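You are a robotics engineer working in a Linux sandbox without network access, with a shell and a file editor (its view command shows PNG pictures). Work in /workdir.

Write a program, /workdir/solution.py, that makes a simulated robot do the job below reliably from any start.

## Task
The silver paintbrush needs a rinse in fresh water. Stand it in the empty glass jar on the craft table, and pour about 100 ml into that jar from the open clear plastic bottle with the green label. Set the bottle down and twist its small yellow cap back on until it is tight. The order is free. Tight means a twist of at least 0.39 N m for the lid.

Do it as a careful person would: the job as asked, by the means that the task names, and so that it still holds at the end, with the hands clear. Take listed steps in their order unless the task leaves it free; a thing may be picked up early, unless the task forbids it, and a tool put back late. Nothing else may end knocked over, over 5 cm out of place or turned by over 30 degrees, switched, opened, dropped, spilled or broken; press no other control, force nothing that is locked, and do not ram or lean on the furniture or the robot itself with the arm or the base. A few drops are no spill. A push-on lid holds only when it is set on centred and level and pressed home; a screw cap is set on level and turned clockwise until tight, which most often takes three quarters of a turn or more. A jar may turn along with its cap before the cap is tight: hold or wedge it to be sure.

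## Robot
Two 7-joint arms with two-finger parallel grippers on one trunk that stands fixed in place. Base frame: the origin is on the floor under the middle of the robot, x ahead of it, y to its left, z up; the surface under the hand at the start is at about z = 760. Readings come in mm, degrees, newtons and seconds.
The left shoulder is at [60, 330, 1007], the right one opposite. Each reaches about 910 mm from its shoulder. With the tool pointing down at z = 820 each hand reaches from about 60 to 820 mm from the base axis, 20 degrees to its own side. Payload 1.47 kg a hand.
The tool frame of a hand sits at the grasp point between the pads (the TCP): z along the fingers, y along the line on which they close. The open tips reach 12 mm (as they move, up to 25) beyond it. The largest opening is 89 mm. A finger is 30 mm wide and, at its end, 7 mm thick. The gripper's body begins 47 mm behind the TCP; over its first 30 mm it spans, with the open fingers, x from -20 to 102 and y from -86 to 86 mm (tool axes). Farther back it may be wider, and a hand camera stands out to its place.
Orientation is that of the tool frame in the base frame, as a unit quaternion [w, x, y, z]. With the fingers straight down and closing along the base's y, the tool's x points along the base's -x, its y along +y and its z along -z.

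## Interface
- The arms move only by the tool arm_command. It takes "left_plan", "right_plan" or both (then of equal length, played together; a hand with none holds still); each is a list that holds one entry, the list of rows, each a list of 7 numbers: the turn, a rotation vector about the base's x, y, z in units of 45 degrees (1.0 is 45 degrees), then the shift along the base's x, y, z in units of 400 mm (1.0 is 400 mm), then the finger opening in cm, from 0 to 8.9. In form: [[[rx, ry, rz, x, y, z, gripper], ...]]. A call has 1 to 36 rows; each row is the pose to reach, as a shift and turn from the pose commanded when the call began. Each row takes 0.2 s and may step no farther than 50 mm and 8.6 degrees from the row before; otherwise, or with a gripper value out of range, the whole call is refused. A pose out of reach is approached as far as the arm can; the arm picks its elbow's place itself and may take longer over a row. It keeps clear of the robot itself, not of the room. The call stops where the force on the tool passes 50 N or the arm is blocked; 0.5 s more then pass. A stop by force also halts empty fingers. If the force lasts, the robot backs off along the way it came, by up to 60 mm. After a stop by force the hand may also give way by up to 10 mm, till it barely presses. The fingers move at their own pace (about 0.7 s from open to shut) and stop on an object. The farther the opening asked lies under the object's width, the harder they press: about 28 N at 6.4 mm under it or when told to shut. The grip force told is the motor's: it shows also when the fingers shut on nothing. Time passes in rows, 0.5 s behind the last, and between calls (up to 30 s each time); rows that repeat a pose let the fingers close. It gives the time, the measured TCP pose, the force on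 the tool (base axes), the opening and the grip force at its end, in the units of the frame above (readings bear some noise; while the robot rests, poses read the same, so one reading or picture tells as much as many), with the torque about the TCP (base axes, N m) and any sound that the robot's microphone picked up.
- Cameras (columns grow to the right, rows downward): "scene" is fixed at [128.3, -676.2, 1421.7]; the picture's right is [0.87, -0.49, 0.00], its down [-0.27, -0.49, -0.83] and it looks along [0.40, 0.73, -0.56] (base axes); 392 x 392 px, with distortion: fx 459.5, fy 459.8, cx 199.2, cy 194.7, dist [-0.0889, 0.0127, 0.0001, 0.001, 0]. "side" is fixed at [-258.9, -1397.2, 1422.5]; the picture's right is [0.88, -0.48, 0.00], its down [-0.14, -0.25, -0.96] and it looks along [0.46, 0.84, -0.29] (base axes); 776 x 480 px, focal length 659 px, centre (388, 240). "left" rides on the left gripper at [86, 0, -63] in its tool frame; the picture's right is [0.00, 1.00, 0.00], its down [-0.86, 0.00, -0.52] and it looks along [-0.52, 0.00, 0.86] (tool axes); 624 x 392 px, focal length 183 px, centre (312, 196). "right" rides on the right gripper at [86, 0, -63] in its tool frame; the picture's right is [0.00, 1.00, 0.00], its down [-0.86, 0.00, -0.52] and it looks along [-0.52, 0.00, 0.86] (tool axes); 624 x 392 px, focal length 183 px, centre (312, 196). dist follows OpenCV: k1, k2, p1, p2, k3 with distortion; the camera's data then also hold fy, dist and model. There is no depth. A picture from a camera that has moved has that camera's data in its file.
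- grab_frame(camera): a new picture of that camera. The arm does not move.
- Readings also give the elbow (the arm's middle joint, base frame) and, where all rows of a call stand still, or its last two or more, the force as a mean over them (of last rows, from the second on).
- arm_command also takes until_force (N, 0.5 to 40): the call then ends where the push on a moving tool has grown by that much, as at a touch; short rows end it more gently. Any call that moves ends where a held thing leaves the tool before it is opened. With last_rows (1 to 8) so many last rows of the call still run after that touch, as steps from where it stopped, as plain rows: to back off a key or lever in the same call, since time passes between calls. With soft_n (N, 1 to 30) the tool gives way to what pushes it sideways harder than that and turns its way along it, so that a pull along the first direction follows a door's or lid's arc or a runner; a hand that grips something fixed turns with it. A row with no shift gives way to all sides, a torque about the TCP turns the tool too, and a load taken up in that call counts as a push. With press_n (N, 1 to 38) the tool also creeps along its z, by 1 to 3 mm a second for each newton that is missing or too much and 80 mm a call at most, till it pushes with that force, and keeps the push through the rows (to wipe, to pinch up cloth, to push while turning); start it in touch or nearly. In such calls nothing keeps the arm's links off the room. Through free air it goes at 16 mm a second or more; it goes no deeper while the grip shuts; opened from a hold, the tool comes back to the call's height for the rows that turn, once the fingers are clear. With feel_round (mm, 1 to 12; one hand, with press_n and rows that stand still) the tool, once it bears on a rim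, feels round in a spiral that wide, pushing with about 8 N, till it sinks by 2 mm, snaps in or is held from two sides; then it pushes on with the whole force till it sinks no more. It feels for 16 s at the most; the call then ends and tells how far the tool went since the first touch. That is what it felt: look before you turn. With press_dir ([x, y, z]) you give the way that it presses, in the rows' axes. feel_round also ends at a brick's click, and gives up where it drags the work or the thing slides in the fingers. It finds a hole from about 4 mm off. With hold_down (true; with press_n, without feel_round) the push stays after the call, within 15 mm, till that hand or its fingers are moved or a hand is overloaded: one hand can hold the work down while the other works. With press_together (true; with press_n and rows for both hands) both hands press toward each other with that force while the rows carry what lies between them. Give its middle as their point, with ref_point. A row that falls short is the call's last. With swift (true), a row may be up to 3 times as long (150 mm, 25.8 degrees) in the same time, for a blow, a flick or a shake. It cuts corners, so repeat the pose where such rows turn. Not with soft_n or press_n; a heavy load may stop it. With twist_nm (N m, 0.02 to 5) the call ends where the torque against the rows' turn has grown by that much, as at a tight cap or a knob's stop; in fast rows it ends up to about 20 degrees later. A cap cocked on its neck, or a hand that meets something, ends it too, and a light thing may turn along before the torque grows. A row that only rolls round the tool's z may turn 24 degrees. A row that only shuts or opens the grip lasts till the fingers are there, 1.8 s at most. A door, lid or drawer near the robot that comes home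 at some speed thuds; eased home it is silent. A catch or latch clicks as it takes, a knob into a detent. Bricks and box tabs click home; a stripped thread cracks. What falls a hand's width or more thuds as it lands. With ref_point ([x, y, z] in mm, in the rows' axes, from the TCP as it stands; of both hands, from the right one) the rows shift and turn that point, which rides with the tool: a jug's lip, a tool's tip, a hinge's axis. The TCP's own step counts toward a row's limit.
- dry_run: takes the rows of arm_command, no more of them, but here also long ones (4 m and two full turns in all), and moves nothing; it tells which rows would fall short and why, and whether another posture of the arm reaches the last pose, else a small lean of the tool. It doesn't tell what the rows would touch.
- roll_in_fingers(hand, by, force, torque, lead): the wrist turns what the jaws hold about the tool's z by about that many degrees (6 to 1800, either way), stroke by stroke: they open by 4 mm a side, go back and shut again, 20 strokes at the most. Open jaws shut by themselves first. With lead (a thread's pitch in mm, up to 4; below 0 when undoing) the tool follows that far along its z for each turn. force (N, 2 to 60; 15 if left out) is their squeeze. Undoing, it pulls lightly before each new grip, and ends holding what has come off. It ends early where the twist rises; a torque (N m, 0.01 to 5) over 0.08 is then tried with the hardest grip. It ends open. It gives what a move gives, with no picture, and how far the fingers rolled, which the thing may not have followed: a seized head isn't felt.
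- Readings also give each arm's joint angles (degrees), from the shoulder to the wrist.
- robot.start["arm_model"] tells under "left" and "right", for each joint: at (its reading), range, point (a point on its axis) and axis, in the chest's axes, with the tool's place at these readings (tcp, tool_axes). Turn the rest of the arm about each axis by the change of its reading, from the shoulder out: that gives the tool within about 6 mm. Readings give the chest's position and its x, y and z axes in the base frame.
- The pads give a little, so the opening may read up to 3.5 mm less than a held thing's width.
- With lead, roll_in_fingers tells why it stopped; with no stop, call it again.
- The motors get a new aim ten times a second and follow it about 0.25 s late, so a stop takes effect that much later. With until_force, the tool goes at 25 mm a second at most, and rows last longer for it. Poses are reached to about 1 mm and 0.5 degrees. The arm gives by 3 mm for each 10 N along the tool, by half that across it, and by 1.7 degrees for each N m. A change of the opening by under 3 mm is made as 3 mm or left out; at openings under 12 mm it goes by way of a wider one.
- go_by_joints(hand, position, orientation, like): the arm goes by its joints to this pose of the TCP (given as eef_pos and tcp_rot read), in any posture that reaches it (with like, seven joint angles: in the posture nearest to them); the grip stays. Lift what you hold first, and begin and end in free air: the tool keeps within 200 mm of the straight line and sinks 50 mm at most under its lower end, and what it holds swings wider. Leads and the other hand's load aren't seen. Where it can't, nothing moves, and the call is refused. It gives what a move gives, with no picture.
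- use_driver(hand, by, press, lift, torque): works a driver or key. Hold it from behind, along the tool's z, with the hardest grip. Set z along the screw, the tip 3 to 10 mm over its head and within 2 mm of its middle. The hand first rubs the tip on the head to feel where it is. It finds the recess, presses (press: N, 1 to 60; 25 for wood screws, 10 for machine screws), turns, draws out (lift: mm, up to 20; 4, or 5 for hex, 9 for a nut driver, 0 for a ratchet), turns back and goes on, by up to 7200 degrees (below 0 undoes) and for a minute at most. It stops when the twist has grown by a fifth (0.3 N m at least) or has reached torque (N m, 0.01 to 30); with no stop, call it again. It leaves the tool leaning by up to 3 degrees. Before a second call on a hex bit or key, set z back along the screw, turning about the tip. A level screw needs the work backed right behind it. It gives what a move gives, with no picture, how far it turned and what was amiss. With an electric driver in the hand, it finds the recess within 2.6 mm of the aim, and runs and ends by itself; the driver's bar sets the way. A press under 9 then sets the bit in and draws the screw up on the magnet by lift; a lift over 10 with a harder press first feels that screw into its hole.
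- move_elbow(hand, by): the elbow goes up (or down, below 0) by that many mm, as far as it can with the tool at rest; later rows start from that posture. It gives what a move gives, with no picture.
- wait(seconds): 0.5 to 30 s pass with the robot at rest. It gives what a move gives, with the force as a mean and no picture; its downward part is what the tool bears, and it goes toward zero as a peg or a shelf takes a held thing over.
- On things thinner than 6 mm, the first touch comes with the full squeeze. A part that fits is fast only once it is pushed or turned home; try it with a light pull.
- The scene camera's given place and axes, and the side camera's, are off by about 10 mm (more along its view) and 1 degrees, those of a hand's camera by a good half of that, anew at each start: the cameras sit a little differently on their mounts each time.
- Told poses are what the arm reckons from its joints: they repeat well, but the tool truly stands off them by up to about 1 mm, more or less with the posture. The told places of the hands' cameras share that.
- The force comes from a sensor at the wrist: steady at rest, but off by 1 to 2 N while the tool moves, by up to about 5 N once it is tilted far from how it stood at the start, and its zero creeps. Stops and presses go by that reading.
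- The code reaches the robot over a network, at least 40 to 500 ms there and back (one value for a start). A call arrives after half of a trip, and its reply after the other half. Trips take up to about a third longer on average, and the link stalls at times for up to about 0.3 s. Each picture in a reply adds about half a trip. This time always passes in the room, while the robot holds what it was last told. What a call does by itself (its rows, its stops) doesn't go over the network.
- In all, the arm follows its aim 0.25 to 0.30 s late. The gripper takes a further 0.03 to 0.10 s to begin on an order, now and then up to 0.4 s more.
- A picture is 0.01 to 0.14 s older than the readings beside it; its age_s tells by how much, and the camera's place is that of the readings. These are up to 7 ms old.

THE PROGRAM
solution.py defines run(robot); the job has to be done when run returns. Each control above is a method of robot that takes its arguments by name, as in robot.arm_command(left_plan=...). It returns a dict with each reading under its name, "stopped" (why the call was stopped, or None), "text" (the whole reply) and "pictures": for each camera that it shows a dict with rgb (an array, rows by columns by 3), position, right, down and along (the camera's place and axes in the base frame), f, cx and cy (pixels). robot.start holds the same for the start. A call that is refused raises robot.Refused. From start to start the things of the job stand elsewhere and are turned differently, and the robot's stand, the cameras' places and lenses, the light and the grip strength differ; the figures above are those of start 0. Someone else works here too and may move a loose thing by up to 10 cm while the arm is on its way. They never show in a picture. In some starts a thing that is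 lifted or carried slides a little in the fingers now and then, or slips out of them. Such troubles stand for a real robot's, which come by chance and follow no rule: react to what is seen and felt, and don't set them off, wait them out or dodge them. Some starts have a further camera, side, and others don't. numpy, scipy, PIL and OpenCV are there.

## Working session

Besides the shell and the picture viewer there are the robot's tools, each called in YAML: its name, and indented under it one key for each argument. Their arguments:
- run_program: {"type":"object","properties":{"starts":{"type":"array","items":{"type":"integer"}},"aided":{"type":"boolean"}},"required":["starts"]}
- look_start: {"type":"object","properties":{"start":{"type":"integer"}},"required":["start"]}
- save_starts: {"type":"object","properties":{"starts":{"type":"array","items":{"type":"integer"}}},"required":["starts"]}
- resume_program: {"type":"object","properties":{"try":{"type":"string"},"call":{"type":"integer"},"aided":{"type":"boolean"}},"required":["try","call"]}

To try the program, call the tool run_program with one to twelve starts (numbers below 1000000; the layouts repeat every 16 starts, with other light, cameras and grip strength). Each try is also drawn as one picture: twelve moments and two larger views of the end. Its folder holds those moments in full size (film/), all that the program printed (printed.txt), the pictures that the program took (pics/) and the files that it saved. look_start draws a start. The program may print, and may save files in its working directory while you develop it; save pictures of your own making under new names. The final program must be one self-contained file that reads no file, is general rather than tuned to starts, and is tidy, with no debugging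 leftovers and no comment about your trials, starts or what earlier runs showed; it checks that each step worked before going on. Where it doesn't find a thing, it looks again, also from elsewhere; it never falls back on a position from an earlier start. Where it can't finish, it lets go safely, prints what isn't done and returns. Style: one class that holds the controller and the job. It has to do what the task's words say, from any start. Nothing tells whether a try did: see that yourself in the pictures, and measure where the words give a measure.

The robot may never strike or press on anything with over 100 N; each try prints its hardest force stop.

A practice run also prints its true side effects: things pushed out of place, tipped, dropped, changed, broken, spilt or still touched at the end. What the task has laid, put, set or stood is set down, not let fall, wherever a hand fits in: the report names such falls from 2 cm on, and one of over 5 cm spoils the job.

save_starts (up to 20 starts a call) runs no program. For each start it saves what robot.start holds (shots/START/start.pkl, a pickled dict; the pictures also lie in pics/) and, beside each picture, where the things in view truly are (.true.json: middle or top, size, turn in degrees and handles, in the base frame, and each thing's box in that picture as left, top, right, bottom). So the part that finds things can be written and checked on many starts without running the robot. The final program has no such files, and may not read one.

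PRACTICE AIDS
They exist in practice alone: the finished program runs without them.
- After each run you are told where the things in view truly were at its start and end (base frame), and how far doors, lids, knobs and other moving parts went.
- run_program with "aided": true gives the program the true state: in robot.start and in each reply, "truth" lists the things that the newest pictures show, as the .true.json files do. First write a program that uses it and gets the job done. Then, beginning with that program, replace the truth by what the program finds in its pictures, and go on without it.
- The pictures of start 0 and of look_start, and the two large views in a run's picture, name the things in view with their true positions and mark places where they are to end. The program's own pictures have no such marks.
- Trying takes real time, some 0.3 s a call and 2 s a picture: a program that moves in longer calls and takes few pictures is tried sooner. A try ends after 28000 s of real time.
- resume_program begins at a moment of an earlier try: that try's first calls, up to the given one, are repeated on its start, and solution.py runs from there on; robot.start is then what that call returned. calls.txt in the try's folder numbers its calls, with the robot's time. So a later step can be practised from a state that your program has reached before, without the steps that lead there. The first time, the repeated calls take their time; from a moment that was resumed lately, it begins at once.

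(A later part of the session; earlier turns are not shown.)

View /workdir/dev/scenes.png

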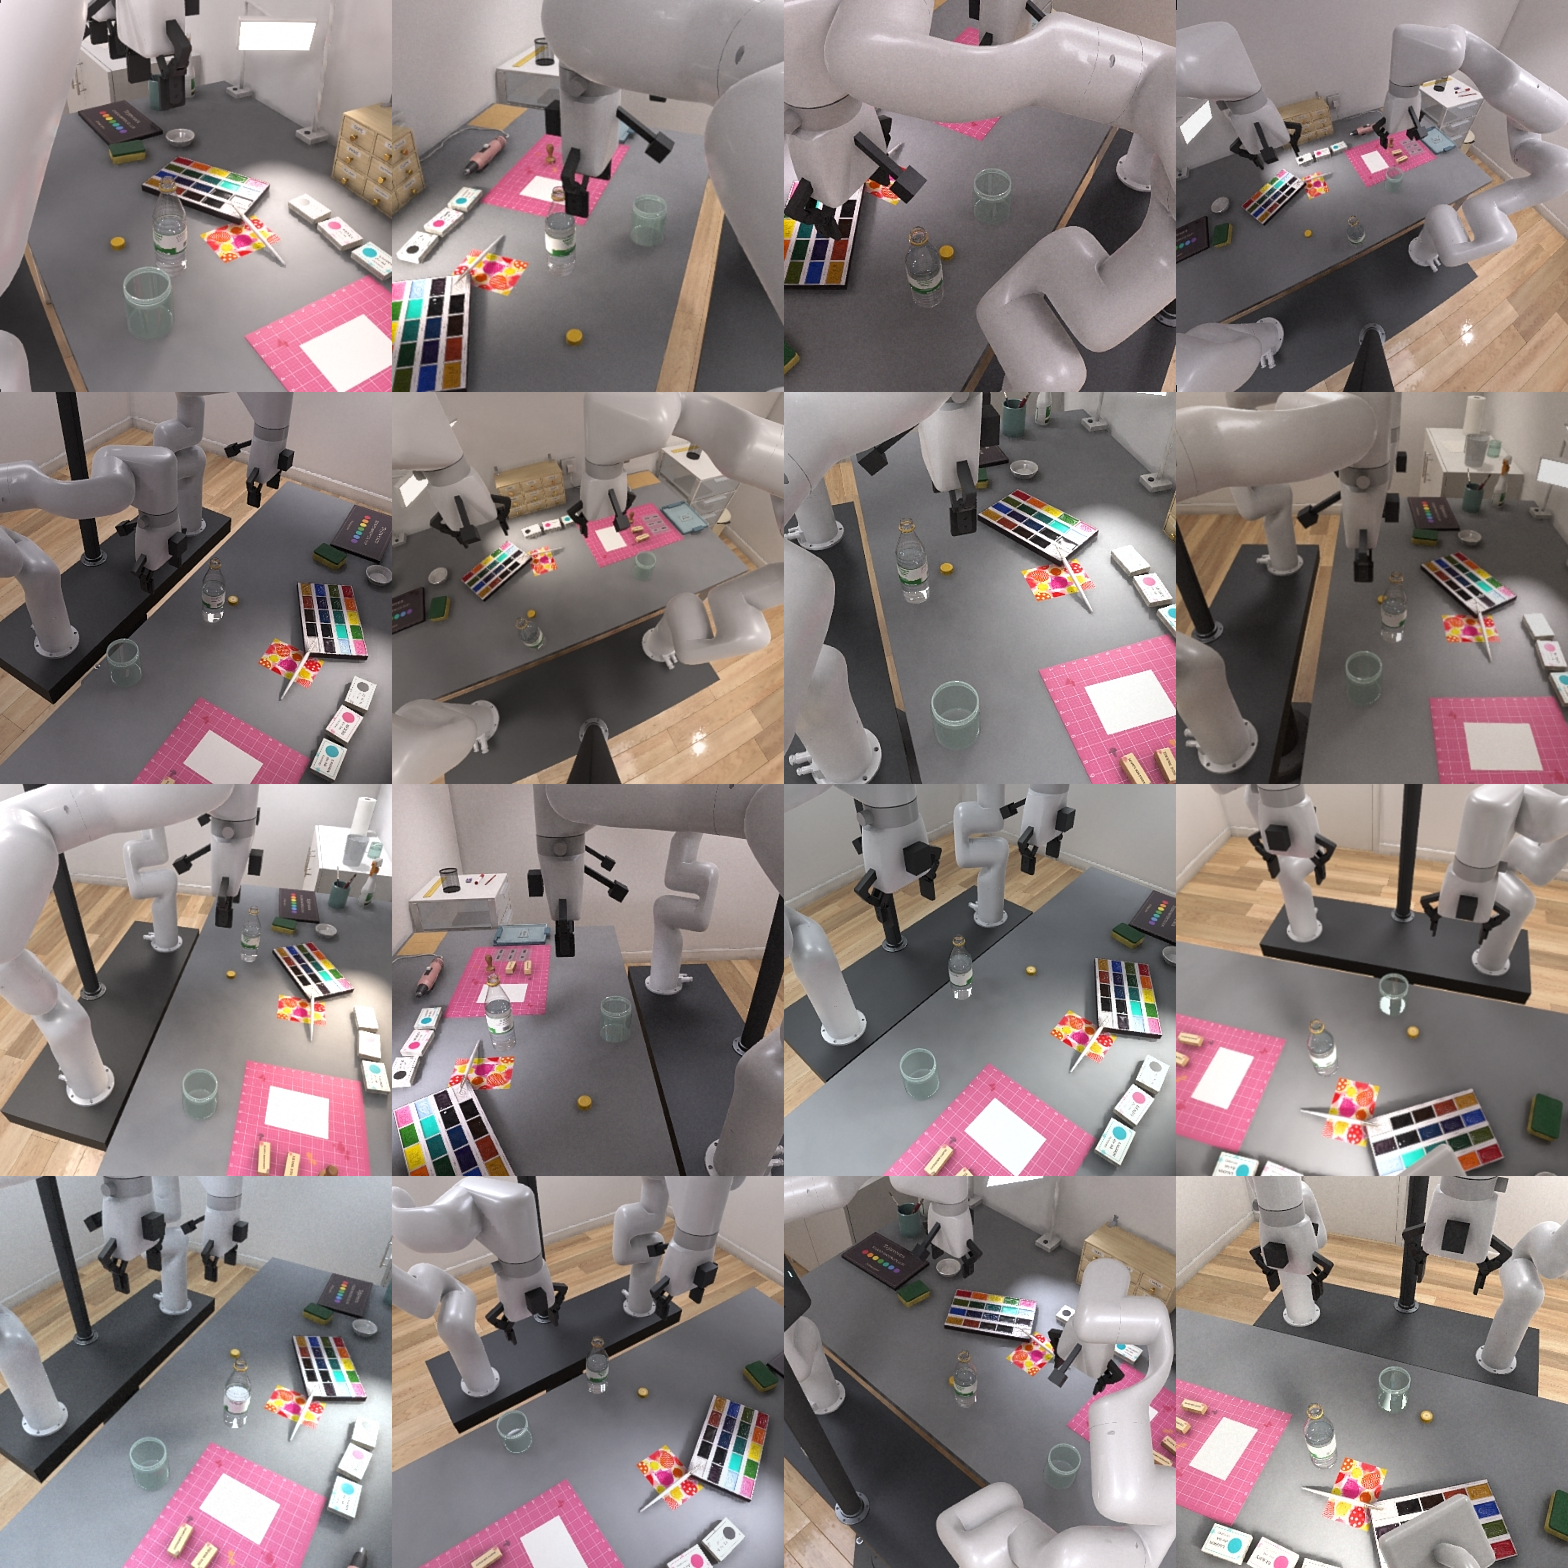

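View /workdir/dev/rights.png

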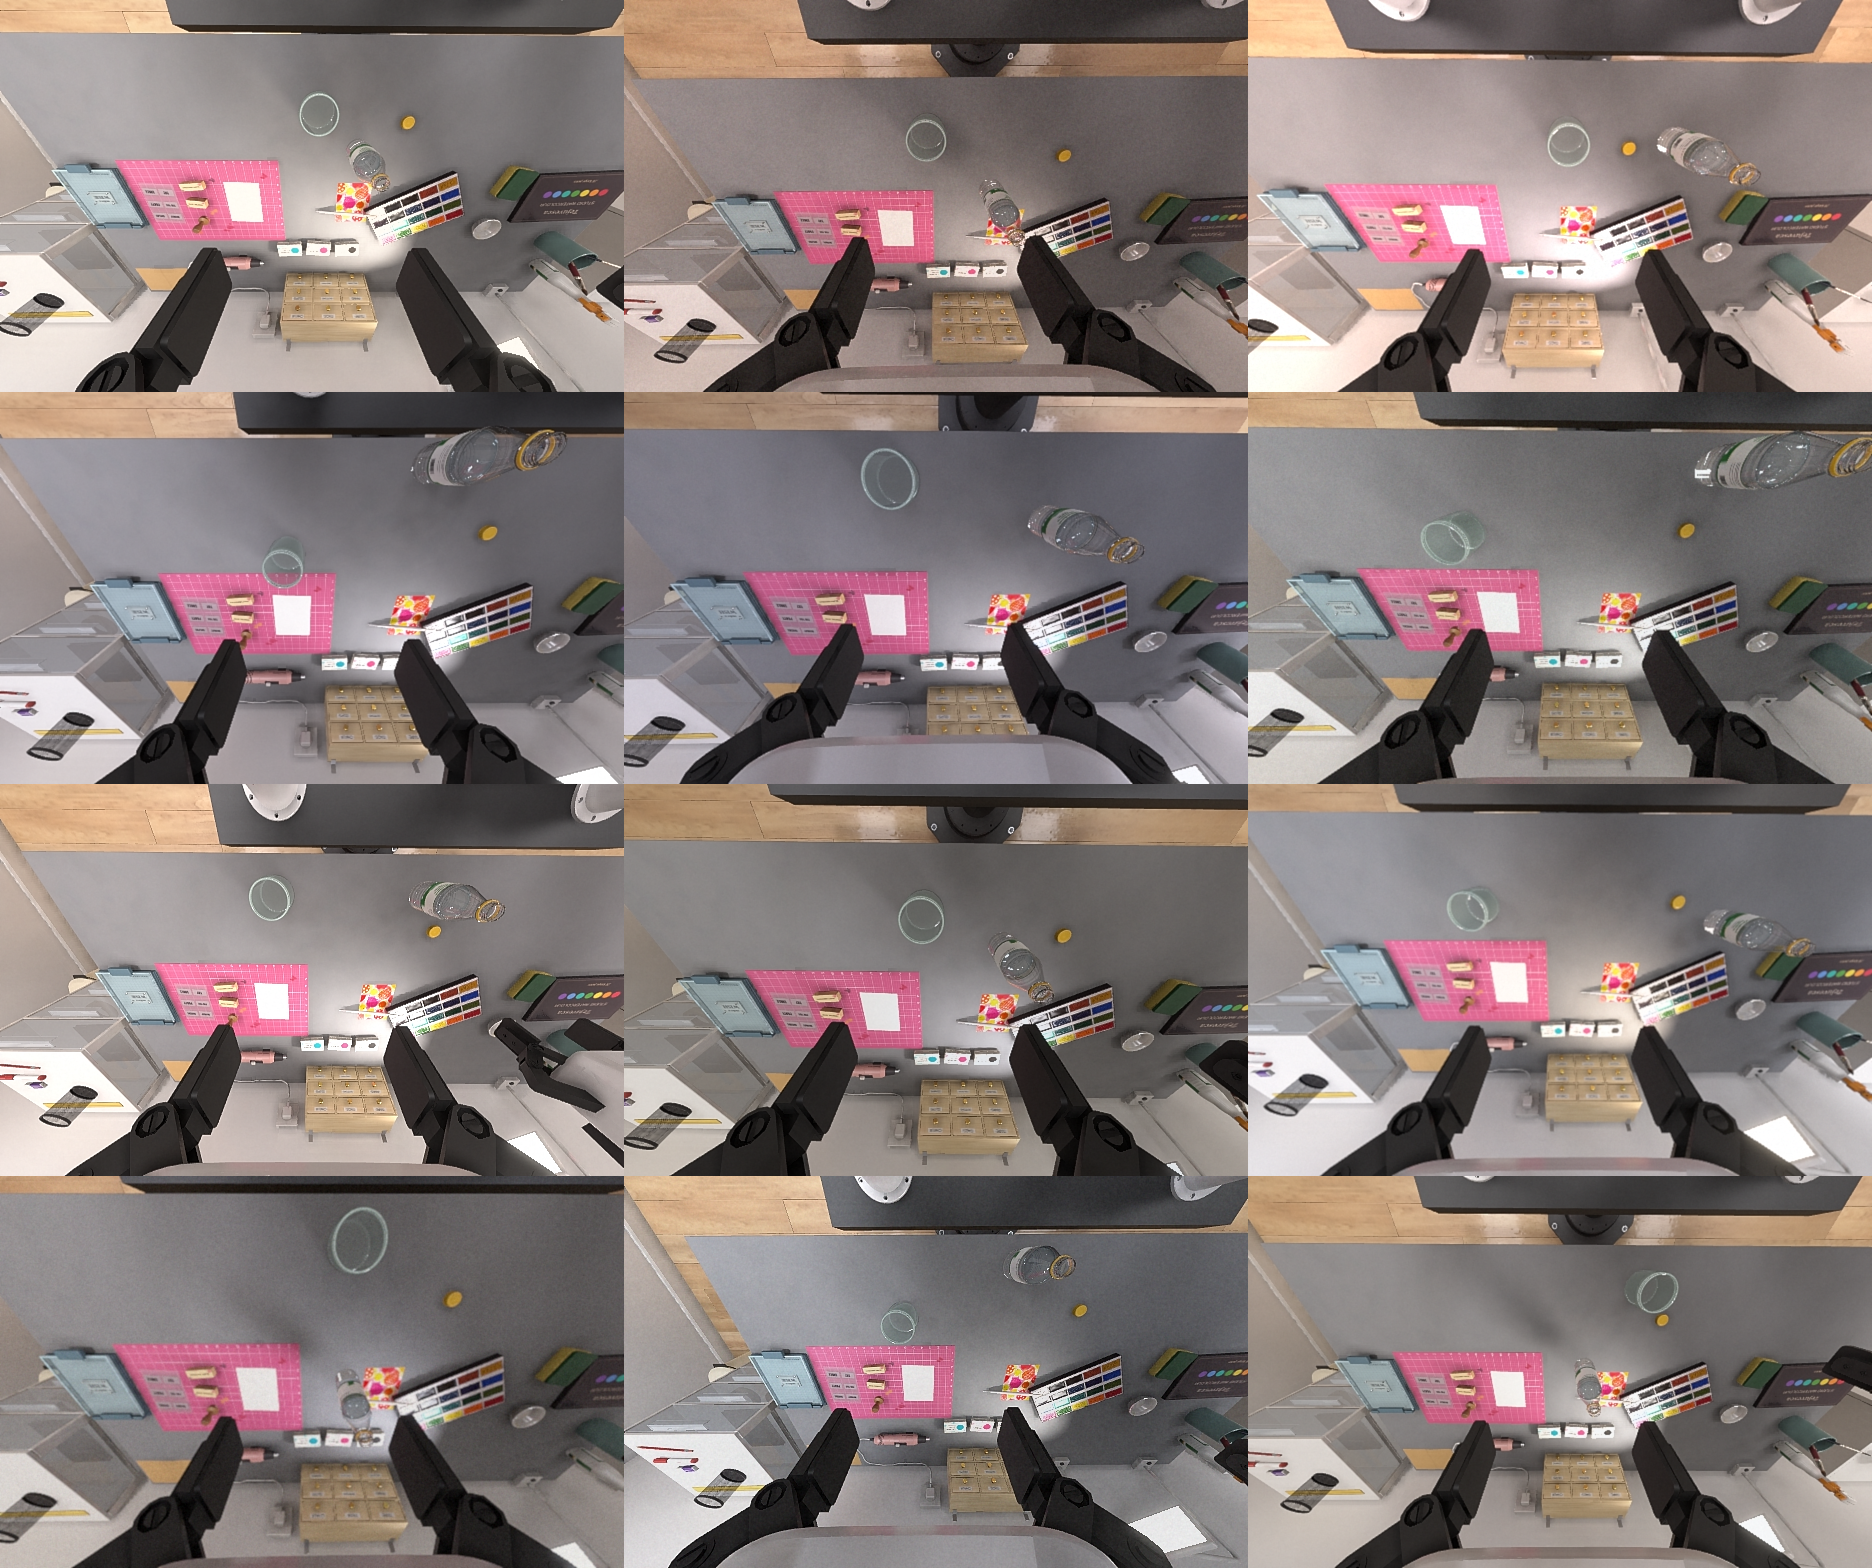

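```bash
cd /workdir; python3 -c "
import pickle,numpy as np
from scipy.spatial.transform import Rotation as R
np.set_printoptions(precision=2,suppress=True)
for i in range(16):
    s=pickle.load(open(f'/workdir/shots/{i}/start.pkl','rb'))
    o=[]
    for h in ('left','right'):
        q=s[h+'_tcp_rot'];M=R.from_quat(q,scalar_first=True).as_matrix()
        p=s['pictures'][h]
        o+= [M.T@(p['position']-s[h+'_eef_pos']),M.T@p['along']]
    print(i,*o)
"
cat > solution.py <<'EOF'
import numpy as np, pickle, time, os
from scipy.spatial.transform import Rotation as Rot

def pose(r,h):
    return np.array(r[h+'_eef_pos'],float), Rot.from_quat(r[h+'_tcp_rot'],scalar_first=True).as_matrix()
def tool(z,x):
    z=np.array(z,float);z/=np.linalg.norm(z);x=np.array(x,float);x-=z*(x@z);x/=np.linalg.norm(x)
    return np.c_[x,np.cross(z,x),z]
class B:
    def __init__(s,robot):
        s.r=robot;s.last=robot.start;s.g={'left':8.9,'right':8.9};s.log=[]
    def rows(s,h,p,R,step=45,ang=8):
        p0,R0=pose(s.last,h)
        d=np.array(p)-p0;w=Rot.from_matrix(R@R0.T).as_rotvec(degrees=True)
        n=int(max(1,np.ceil(np.linalg.norm(d)/step),np.ceil(np.linalg.norm(w)/ang)))
        return [[*(w*k/n/45),*(d*k/n/400),s.g[h]] for k in range(1,n+1)]
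    def go(s,h,p,R,**k):
        t=time.time()
        s.last=s.r.arm_command(**{h+'_plan':[s.rows(h,p,R)]},**k)
        print('GO',time.time()-t,list(s.last.get('pictures',{})), s.last['stopped'],s.last[h+'_eef_pos'],s.last[h+'_joint angles'])
        return s.last
    def pic(s,c):
        t=time.time()
        r=s.r.grab_frame(camera=c); print('PIC',time.time()-t,list(r)); 
        s.log.append((c,{k:v for k,v in s.last.items() if k!='pictures'},dict(r['pictures'][c])))
        return r
def run(robot):
    b=B(robot)
    print([m for m in dir(robot) if not m.startswith('_')])
    print(robot.start['truth'])
    D=tool([0,0,-1],[-1,0,0])
    r=b.go('left',[382,200,1150],D)
    print(r['text']); print(list(r))
    r=robot.dry_run(left_plan=[b.rows('left',[421,50,860],tool([0,-1,0],[0,0,1]))]); print(r)
    r=robot.dry_run(left_plan=[b.rows('left',[1121,50,860],tool([0,-1,0],[0,0,1]))]); print(r)
    r=robot.wait(seconds=2); print(r['text'])
    b.go('right',[440,-47,1030],D); r=b.pic('right'); print(r['text'])
    b.go('right',[350,-156,1030],D)
    b.go('right',[350,-186,920],D); b.pic('right')
    b.go('right',[350,-186,1050],D)
    b.go('right',[626,-80,1050],D)
    b.go('right',[626,-80,870],D); b.pic('right')
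    b.go('right',[626,-80,1050],D)
    b.go('right',[400,-350,1100],D)
    b.go('left',[350,120,1050],D)
    b.go('left',[350,120,830],D); b.pic('left')
    b.go('left',[400,250,1100],D)
    b.go('left',[400,150,950],tool([0,-1,-0.2],[0,0,1])); b.pic('left')
    b.go('left',[421,40,880],tool([0,-1,0],[0,0,1])); b.pic('left'); b.pic('side'); b.pic('scene')
    pickle.dump(b.log,open('log.pkl','wb'))
EOF
```

```text
0 [ 85.7  -0.3 -63.2] [-0.52  0.    0.86] [ 87.1   -0.87 -63.2 ] [-0.52  0.    0.86]
1 [ 85.8  -0.3 -63.2] [-0.52 -0.    0.86] [ 86.4  -0.5 -63.6] [-0.52 -0.    0.86]
2 [ 85.93  -0.75 -63.33] [-0.52  0.    0.86] [ 87.4  -0.5 -63.6] [-0.52  0.    0.86]
3 [ 86.    0.3 -63. ] [-0.52 -0.    0.86] [ 85.65  -0.55 -63.35] [-0.52 -0.    0.86]
4 [ 85.6  -0.2 -62.8] [-0.52  0.    0.86] [ 87.17  -0.33 -63.27] [-0.52  0.    0.86]
5 [ 86.   -0.4 -63.2] [-0.52 -0.    0.86] [ 87.4  -0.2 -63.4] [-0.52 -0.    0.86]
6 [ 86.6   0.3 -63.2] [-0.52 -0.    0.86] [ 85.63   0.9  -63.33] [-0.52  0.    0.85]
7 [ 86.4  -0.3 -63. ] [-0.52 -0.    0.86] [ 87.1    1.02 -63.4 ] [-0.52 -0.    0.86]
8 [ 86.15   0.43 -63.14] [-0.52 -0.    0.85] [ 85.7  -0.8 -63.3] [-0.52  0.    0.85]
9 [ 86.   -0.1 -63.4] [-0.52 -0.    0.86] [ 85.3   0.  -63.4] [-0.52 -0.    0.86]
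10 [ 86.37   0.   -63.77] [-0.52 -0.    0.86] [ 85.2    1.17 -63.5 ] [-0.52  0.    0.86]
11 [ 85.77   0.2  -63.37] [-0.52 -0.    0.86] [ 85.3  -1.1 -63.6] [-0.52 -0.    0.86]
12 [ 86.6   0.2 -63.3] [-0.51 -0.    0.86] [ 85.8    0.84 -63.2 ] [-0.52 -0.    0.86]
13 [ 86.6  -0.3 -63.3] [-0.52  0.    0.86] [ 86.33   1.1  -63.13] [-0.52  0.    0.86]
14 [ 86.2  -0.5 -63. ] [-0.52 -0.    0.86] [ 87.    0.3 -63. ] [-0.52  0.    0.86]
15 [ 86.3   -0.63 -63.3 ] [-0.52 -0.    0.86] [ 87.2   1.  -63.3] [-0.52 -0.    0.86]
```

run_program:
  starts: [0]
  aided: true

```text
start 0: the program ran to its end; ended at 33 s after 25 calls; force stops 0; side effects: none; picture: runs/002_start0/film.png
truly, at the start (base frame, mm): round paintbrush middle [626.0, -52.0, 777.0], turned 90.0 degrees; rinse jar top [324.0, -156.0, 765.0], turned -31.0 degrees; water bottle middle [421.0, -47.0, 866.0], turned -77.0 degrees; rinsing jar middle [324.0, -156.0, 810.0], turned -31.0 degrees; lid middle [350.0, 70.0, 766.0], turned -90.0 degrees
truly, at the end (base frame, mm): round paintbrush middle [626.0, -52.0, 777.0], turned 90.0 degrees; rinse jar top [324.0, -156.0, 765.0], turned -31.0 degrees; water bottle middle [421.0, -47.0, 866.0], turned -77.0 degrees; rinsing jar middle [324.0, -156.0, 810.0], turned -31.0 degrees; lid middle [350.0, 70.0, 766.0], turned -90.0 degrees; sepia paint pan middle [571.0, 133.0, 774.0], turned -60.0 degrees; black paint pan middle [598.0, 85.0, 774.0], turned -60.0 degrees; rust paint pan middle [544.0, 180.0, 774.0], turned -60.0 degrees; balloon card middle [596.0, -38.0, 760.0], turned -90.0 degrees; white paint pan middle [626.0, 37.0, 774.0], turned -60.0 degrees; ochre paint pan middle [517.0, 228.0, 773.0], turned -60.0 degrees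; navy paint pan middle [608.0, 153.0, 774.0], turned -60.0 degrees; indigo paint pan middle [635.0, 106.0, 774.0], turned -60.0 degrees; violet paint pan middle [581.0, 201.0, 774.0], turned -60.0 degrees; watercolour box middle [623.0, 162.0, 770.0], turned -60.0 degrees; purple paint pan middle [662.0, 58.0, 774.0], turned -60.0 degrees
eft_moment: [0.09, -0.08, 0.0]
left_gripper_width: 88.8
left_gripper_force: 0.0
left_joint angles: [30.7, -23.1, -6.4, 109.3, -2.5, 93.7, -155.4]
left_elbow: [5.0, 368.9, 1297.1]
right_eef_pos: [351.9, -169.5, 1205.3]
right_tcp_rot: [0.0, 0.002, 1.0, -0.002]
right_wrist_force: [-0.2, 0.0, -0.2]
right_mean force: [-0.23, 0.0, -0.18]
right_moment: [0.01, -0.05, 0.0]
right_gripper_width: 88.8
right_gripper_force: 0.1
right_joint angles: [70.5, -25.7, -27.5, 98.0, -12.0, 105.0, -137.5]
right_elbow: [55.0, -418.0, 1291.0]
chest position: [0.1, 0.0, 1007.1]
chest axes: [[1.0, 0.0, 0.0], [0.0, 1.0, 0.0], [0.0, 0.0, 1.0]]
GO 2.3877222537994385 [] None [440.3, -47.3, 1029.5] [70.9, -1.0, -34.1, 107.5, -0.4, 73.5, -142.9]
PIC 1.7698924541473389 ['stopped', 'text', 'taken', 'truth', 'pictures']
taken
GO 3.09181547164917 [] None [350.0, -155.7, 1030.2] [67.5, -32.3, -28.9, 132.1, -15.3, 77.1, -134.4]
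GO 1.8609774112701416 [] None [349.6, -185.6, 920.1] [63.6, -31.3, -34.9, 149.0, -20.2, 59.1, -136.4]
PIC 1.0154762268066406 ['stopped', 'text', 'taken', 'truth', 'pictures']
GO 1.6857011318206787 [] None [349.6, -185.9, 1049.7] [64.8, -36.2, -28.4, 131.2, -16.7, 81.6, -136.2]
GO 3.7030224800109863 [] None [627.2, -79.7, 1049.4] [46.9, 37.7, -41.5, 57.9, 23.8, 92.1, -167.3]
GO 2.155484199523926 [] None [625.0, -80.3, 870.6] [52.9, 40.3, -39.4, 85.2, 27.0, 64.2, -172.1]
PIC 1.416642427444458 ['stopped', 'text', 'taken', 'truth', 'pictures']
GO 2.206543445587158 [] None [626.7, -80.0, 1049.9] [47.6, 36.8, -41.9, 59.5, 23.5, 91.0, -167.5]
GO 3.083881378173828 [] None [399.5, -350.4, 1099.9] [53.7, -37.7, -38.9, 119.0, -22.4, 91.9, -159.3]
GO 2.63297963142395 [] None [349.9, 120.9, 1050.2] [34.5, -23.7, 1.1, 126.4, 0.5, 77.3, -144.7]
GO 2.2353405952453613 [] None [349.2, 120.3, 829.9] [34.8, -7.3, 1.1, 150.4, 0.3, 37.2, -144.3]
PIC 1.353900671005249 ['stopped', 'text', 'taken', 'truth', 'pictures']
GO 2.4214389324188232 [] None [400.5, 249.5, 1099.3] [27.6, -25.2, -11.0, 119.0, -4.5, 85.6, -162.1]
GO 4.10576319694519 [] None [399.8, 149.9, 950.7] [20.4, -1.5, -29.7, 147.1, 75.3, 85.2, -145.9]
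PIC 1.5025155544281006 ['stopped', 'text', 'taken', 'truth', 'pictures']
GO 1.8160600662231445 [] None [421.4, 39.7, 879.4] [25.0, 24.7, -18.1, 139.2, 100.3, 94.8, -161.8]
PIC 0.9337527751922607 ['stopped', 'text', 'taken', 'truth', 'pictures']
PIC 1.026634693145752 ['stopped', 'text', 'taken', 'truth', 'pictures']
PIC 0.7386705875396729 ['stopped', 'text', 'taken', 'truth', 'pictures']
```

```bash
cd /workdir; ls -R runs | head -60; head -c 7000 runs/002_start0/printed.txt; cat runs/002_start0/calls.txt | head -30
```

```text
runs:
002_start0

runs/002_start0:
calls.txt
film
film.png
log.pkl
pics
printed.txt
solution.py

runs/002_start0/film:
00_0s.png
01_7s.png
02_7s.png
03_12s.png
04_18s.png
05_18s.png
06_24s.png
07_24s.png
08_31s.png
09_33s.png
10_33s.png
11_33s.png

runs/002_start0/pics:
000_left.json
000_left.png
000_right.json
000_right.png
000_scene.json
000_scene.png
000_side.json
000_side.png
007_right.json
007_right.png
010_right.json
010_right.png
015_right.json
015_right.png
022_left.json
022_left.png
026_left.json
026_left.png
028_left.json
028_left.png
029_side.json
029_side.png
030_scene.json
030_scene.png
['Refused', 'start']
[{'name': 'round paintbrush', 'centre': [626.0, -52.0, 777.0], 'size': [213.0, 11.0, 11.0], 'yaw': 90.0, 'tilt': 10, 'foot_top_z': [756.0, 798.0]}, {'name': 'rinse jar', 'top': [324.0, -156.0, 765.0], 'size': [60.0, 60.0], 'yaw': -31.0}, {'name': 'water bottle', 'centre': [421.0, -47.0, 866.0], 'size': [64.0, 64.0, 213.0], 'yaw': -77.0, 'tilt': 0, 'foot_top_z': [760.0, 973.0]}, {'name': 'rinsing jar', 'centre': [324.0, -156.0, 810.0], 'size': [86.0, 86.0, 100.0], 'yaw': -31.0, 'tilt': 0, 'foot_top_z': [760.0, 860.0]}, {'name': 'lid', 'centre': [350.0, 70.0, 766.0], 'size': [32.0, 32.0, 13.0], 'yaw': -90.0, 'tilt': 0, 'foot_top_z':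 [760.0, 773.0]}]
GO 2.520660638809204 [] None [382.0, 200.1, 1149.4] [30.7, -23.1, -6.4, 109.3, -2.5, 93.7, -155.4]
t: 2.1
left_eef_pos: [382.0, 200.1, 1149.4]
left_tcp_rot: [0.0, 0.0, 1.0, 0.0]
left_wrist_force: [-0.3, -0.5, 0.1]
left_moment: [0.08, -0.05, 0.0]
left_gripper_width: 88.8
left_gripper_force: 0.0
left_joint angles: [30.7, -23.1, -6.4, 109.3, -2.5, 93.7, -155.4]
left_elbow: [5.0, 368.9, 1297.1]
right_eef_pos: [351.9, -169.5, 1205.3]
right_tcp_rot: [0.0, 0.002, 1.0, -0.002]
right_wrist_force: [-0.3, -0.1, -0.1]
right_moment: [0.02, -0.05, 0.01]
right_gripper_width: 88.8
right_gripper_force: 0.1
right_joint angles: [70.5, -25.7, -27.5, 98.0, -12.0, 105.0, -137.5]
right_elbow: [55.0, -418.0, 1291.0]
left joints allow a turn about the tool's z of: [20.0, -360.0]
chest position: [0.1, 0.0, 1007.1]
chest axes: [[1.0, 0.0, 0.0], [0.0, 1.0, 0.0], [0.0, 0.0, 1.0]]
['stopped', 'text', 't', 'left_eef_pos', 'left_tcp_rot', 'left_wrist_force', 'left_moment', 'left_gripper_width', 'left_gripper_force', 'left_joint angles', 'left_elbow', 'right_eef_pos', 'right_tcp_rot', 'right_wrist_force', 'right_moment', 'right_gripper_width', 'right_gripper_force', 'right_joint angles', 'right_elbow', "left joints allow a turn about the tool's z of", 'chest position', 'chest axes', 'truth', 'pictures']
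{'stopped': None, 'text': 'every row is in reach', 'every row is in reach': '', 'truth': [{'name': 'round paintbrush', 'centre': [626.0, -52.0, 777.0], 'size': [213.0, 11.0, 11.0], 'yaw': 90.0, 'tilt': 10, 'foot_top_z': [756.0, 798.0]}, {'name': 'rinse jar', 'top': [324.0, -156.0, 765.0], 'size': [60.0, 60.0], 'yaw': -31.0}, {'name': 'water bottle', 'centre': [421.0, -47.0, 866.0], 'size': [64.0, 64.0, 213.0], 'yaw': -77.0, 'tilt': 0, 'foot_top_z': [760.0, 973.0]}, {'name': 'rinsing jar', 'centre': [324.0, -156.0, 810.0], 'size': [86.0, 86.0, 100.0], 'yaw': -31.0, 'tilt': 0, 'foot_top_z': [760.0, 860.0]}, {'name': 'ochre paint pan', 'centre': [517.0, 228.0, 773.0], 'size': [55.0, 33.0, 11.0], 'yaw': -60.0, 'tilt': 0, 'foot_top_z': [768.0, 779.0]}, {'name': 'lid', 'centre': [350.0, 70.0, 766.0], 'size': [32.0, 32.0, 13.0], 'yaw': -90.0, 'tilt': 0, 'foot_top_z': [760.0, 773.0]}, {'name': 'rust paint pan', 'centre': [544.0, 180.0, 774.0], 'size': [55.0, 33.0, 11.0], 'yaw': -60.0, 'tilt': 0, 'foot_top_z': [768.0, 779.0]}, {'name': 'cobalt paint pan', 'centre': [554.0, 249.0, 773.0], 'size': [55.0, 33.0, 11.0], 'yaw': -60.0, 'tilt': 0, 'foot_top_z': [768.0, 779.0]}, {'name': 'violet paint pan', 'centre': [581.0, 201.0, 774.0], 'size': [55.0, 33.0, 11.0], 'yaw': -60.0, 'tilt': 0, 'foot_top_z': [768.0, 779.0]}, {'name': 'sepia paint pan', 'centre': [571.0, 133.0, 774.0], 'size': [55.0, 33.0, 11.0], 'yaw': -60.0, 'tilt': 0, 'foot_top_z': [768.0, 779.0]}, {'name': 'olive paint pan', 'centre': [590.0, 270.0, 773.0], 'size': [55.0, 33.0, 11.0], 'yaw': -60.0, 'tilt': 0, 'foot_top_z': [768.0, 779.0]}, {'name': 'navy paint pan', 'centre': [608.0, 153.0, 774.0], 'size': [55.0, 33.0, 11.0], 'yaw': -60.0, 'tilt': 0, 'foot_top_z': [768.0, 779.0]}, {'name': 'pine paint pan', 'centre': [617.0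, 222.0, 774.0], 'size': [55.0, 33.0, 11.0], 'yaw': -60.0, 'tilt': 0, 'foot_top_z': [768.0, 779.0]}, {'name': 'black paint pan', 'centre': [598.0, 85.0, 774.0], 'size': [55.0, 33.0, 11.0], 'yaw': -60.0, 'tilt': 0, 'foot_top_z': [768.0, 779.0]}], 'pictures': {}}
{'stopped': None, 'text': 'left hand would fall short: row 7, 8, 9, 10, 11, 12, 13, 14, 15, 16, 17, 18 (row 7: the arm is stretched; short by 19.0 mm and 3.0 degrees; no clear posture reaches the last pose from here)', 'left hand would fall short': 'row 7, 8, 9, 10, 11, 12, 13, 14, 15, 16, 17, 18 (row 7: the arm is stretched; short by 19.0 mm and 3.0 degrees; no clear posture reaches the last pose from here)', 'truth': [{'name': 'round paintbrush', 'centre': [626.0, -52.0, 777.0], 'size': [213.0, 11.0, 11.0], 'yaw': 90.0, 'tilt': 10, 'foot_top_z': [756.0, 798.0]}, {'name': 'rinse jar', 'top': [324.0, -156.0, 765.0], 'size': [60.0, 60.0], 'yaw': -31.0}, {'name': 'water bottle', 'centre': [421.0, -47.0, 866.0], 'size': [64.0, 64.0, 213.0], 'yaw': -77.0, 'tilt': 0, 'foot_top_z': [760.0, 973.0]}, {'name': 'rinsing jar', 'centre': [324.0, -156.0, 810.0], 'size': [86.0, 86.0, 100.0], 'yaw': -31.0, 'tilt': 0, 'foot_top_z': [760.0, 860.0]}, {'name': 'ochre paint pan', 'centre': [517.0, 228.0, 773.0], 'size': [55.0, 33.0, 11.0], 'yaw': -60.0, 'tilt': 0, 'foot_top_z': [768.0, 779.0]}, {'name': 'lid', 'centre': [350.0, 70.0, 766.0], 'size': [32.0, 32.0, 13.0], 'yaw': -90.0, 'tilt': 0, 'foot_top_z': [760.0, 773.0]}, {'name': 'rust paint pan', 'centre': [544.0, 180.0, 774.0], 'size': [55.0, 33.0, 11.0], 'yaw': -60.0, 'tilt': 0, 'foot_top_z': [768.0, 779.0]}, {'name': 'cobalt paint pan', 'centre': [554.0, 249.0, 773.0], 'size': [55.0, 33.0, 11.0], 'yaw': -60.0, 'tilt': 0, 'foot_top_z': [768.0, 779.0]}, {'name': 'violet paint pan',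 'centre': [581.0, 201.0, 774.0], 'size': [55.0, 33.0, 11.0], 'yaw': -60.0, 'tilt': 0, 'foot_top_z': [768.0, 779.0]}, {'name': 'sepia paint pan', 'centre': [571.0, 133.0, 774.0], 'size': [55.0, 33.0, 11.0], 'yaw': -60.0, 'tilt': 0, 'foot_top_z': [768.0, 779.0]}, {'name': 'olive paint pan', 'centre': [590.0, 270.0, 773.0], 'size': [55.0, 33.0, 11.0], 'yaw': -60.0, 'tilt': 0, 'foot_top_z': [768.0, 779.0]}, {'name': 'navy paint pan', 'centre': [608.0, 153.0, 774.0], 'size': [55.0, 33.0, 11.0], 'yaw': -60.0, 'tilt': 0, 'foot_top_z': [768.0, 779.0]}, {'name': 'pine paint pan', 'centre': [617.0, 222.0, 774.0], 'size': [55.0, 33.0, 11.0], 'yaw': -60.0, 'tilt': 0, 'foot_top_z': [768.0, 779.0]}, {'name': 'black paint pan', 'centre': [598.0, 85.0, 774.0], 'size': [55.0, 33.0, 11.0], 'yaw': -60.0, 'tilt': 0, 'foot_top_z': [768.0, 779.0]}], 'pictures': {}}
t: 5.0
left_eef_pos: [382.0, 200.1, 1149.4]
left_tcp_rot: [0.0, 0.0, 1.0, 0.0]
left_wrist_force: [-0.5, -0.6, 0.2]
left_mean force: [-0.35, -0.38, 0.01]
left_moment: [0.09, -0.08, 0.0]
left_gripper_width: 88.8
left_gripper_force: 0.0
left_joint angles: [30.7, -23.1, -6.4, 109.3, -2.5, 93.7, -155.4]
left_elbow: [5.0, 368.9, 1297.1]
right_eef_pos: [351.9, -169.5, 1205.3]
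right_tcp_rot: [0.0, 0.002, 1.0, -0.002]
right_wrist_force: [-0.2, 0.0, -0.2]
right_mean force: [-0.23, 0.0, -0.18]
right_moment: [0.01, -0.05, 0.0]
right_gripper_width: 88.8
right_gripper_force:1 2.1 s arm_command
2 2.2 s dry_run
3 2.3 s dry_run
4 5.0 s wait
5 6.9 s arm_command
6 7.0 s grab_frame
7 9.4 s arm_command
8 10.7 s arm_command
9 10.9 s grab_frame
10 12.2 s arm_command
11 14.6 s arm_command
12 16.3 s arm_command
13 16.5 s grab_frame
14 18.1 s arm_command
15 20.6 s arm_command
16 22.7 s arm_command
17 24.4 s arm_command
18 24.6 s grab_frame
19 26.7 s arm_command
20 31.2 s arm_command
21 31.4 s grab_frame
22 32.7 s arm_command
23 32.9 s grab_frame
24 33.1 s grab_frame
25 33.3 s grab_frame
```

```bash
cd /workdir; cat > dev/mont.py <<'EOF'
import sys,cv2,numpy as np
def mont(files,out,cols=2,scale=1.0):
    ims=[cv2.imread(f) if isinstance(f,str) else f for f in files]
    ims=[cv2.resize(i,None,fx=scale,fy=scale,interpolation=cv2.INTER_CUBIC if scale>1 else cv2.INTER_AREA) for i in ims]
    H=max(i.shape[0] for i in ims);W=max(i.shape[1] for i in ims)
    rows=(len(ims)+cols-1)//cols
    o=np.zeros((rows*H,cols*W,3),np.uint8)
    for k,i in enumerate(ims):
        o[k//cols*H:k//cols*H+i.shape[0],k%cols*W:k%cols*W+i.shape[1]]=i
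    cv2.imwrite(out,o)
if __name__=='__main__':
    mont(sys.argv[3:],'/workdir/dev/m.png',int(sys.argv[1]),float(sys.argv[2]))
EOF
cd runs/002_start0/pics; python3 /workdir/dev/mont.py 2 1.4 007_right.png 010_right.png 015_right.png 022_left.png 026_left.png 028_left.png
```

```text
(no output)
```

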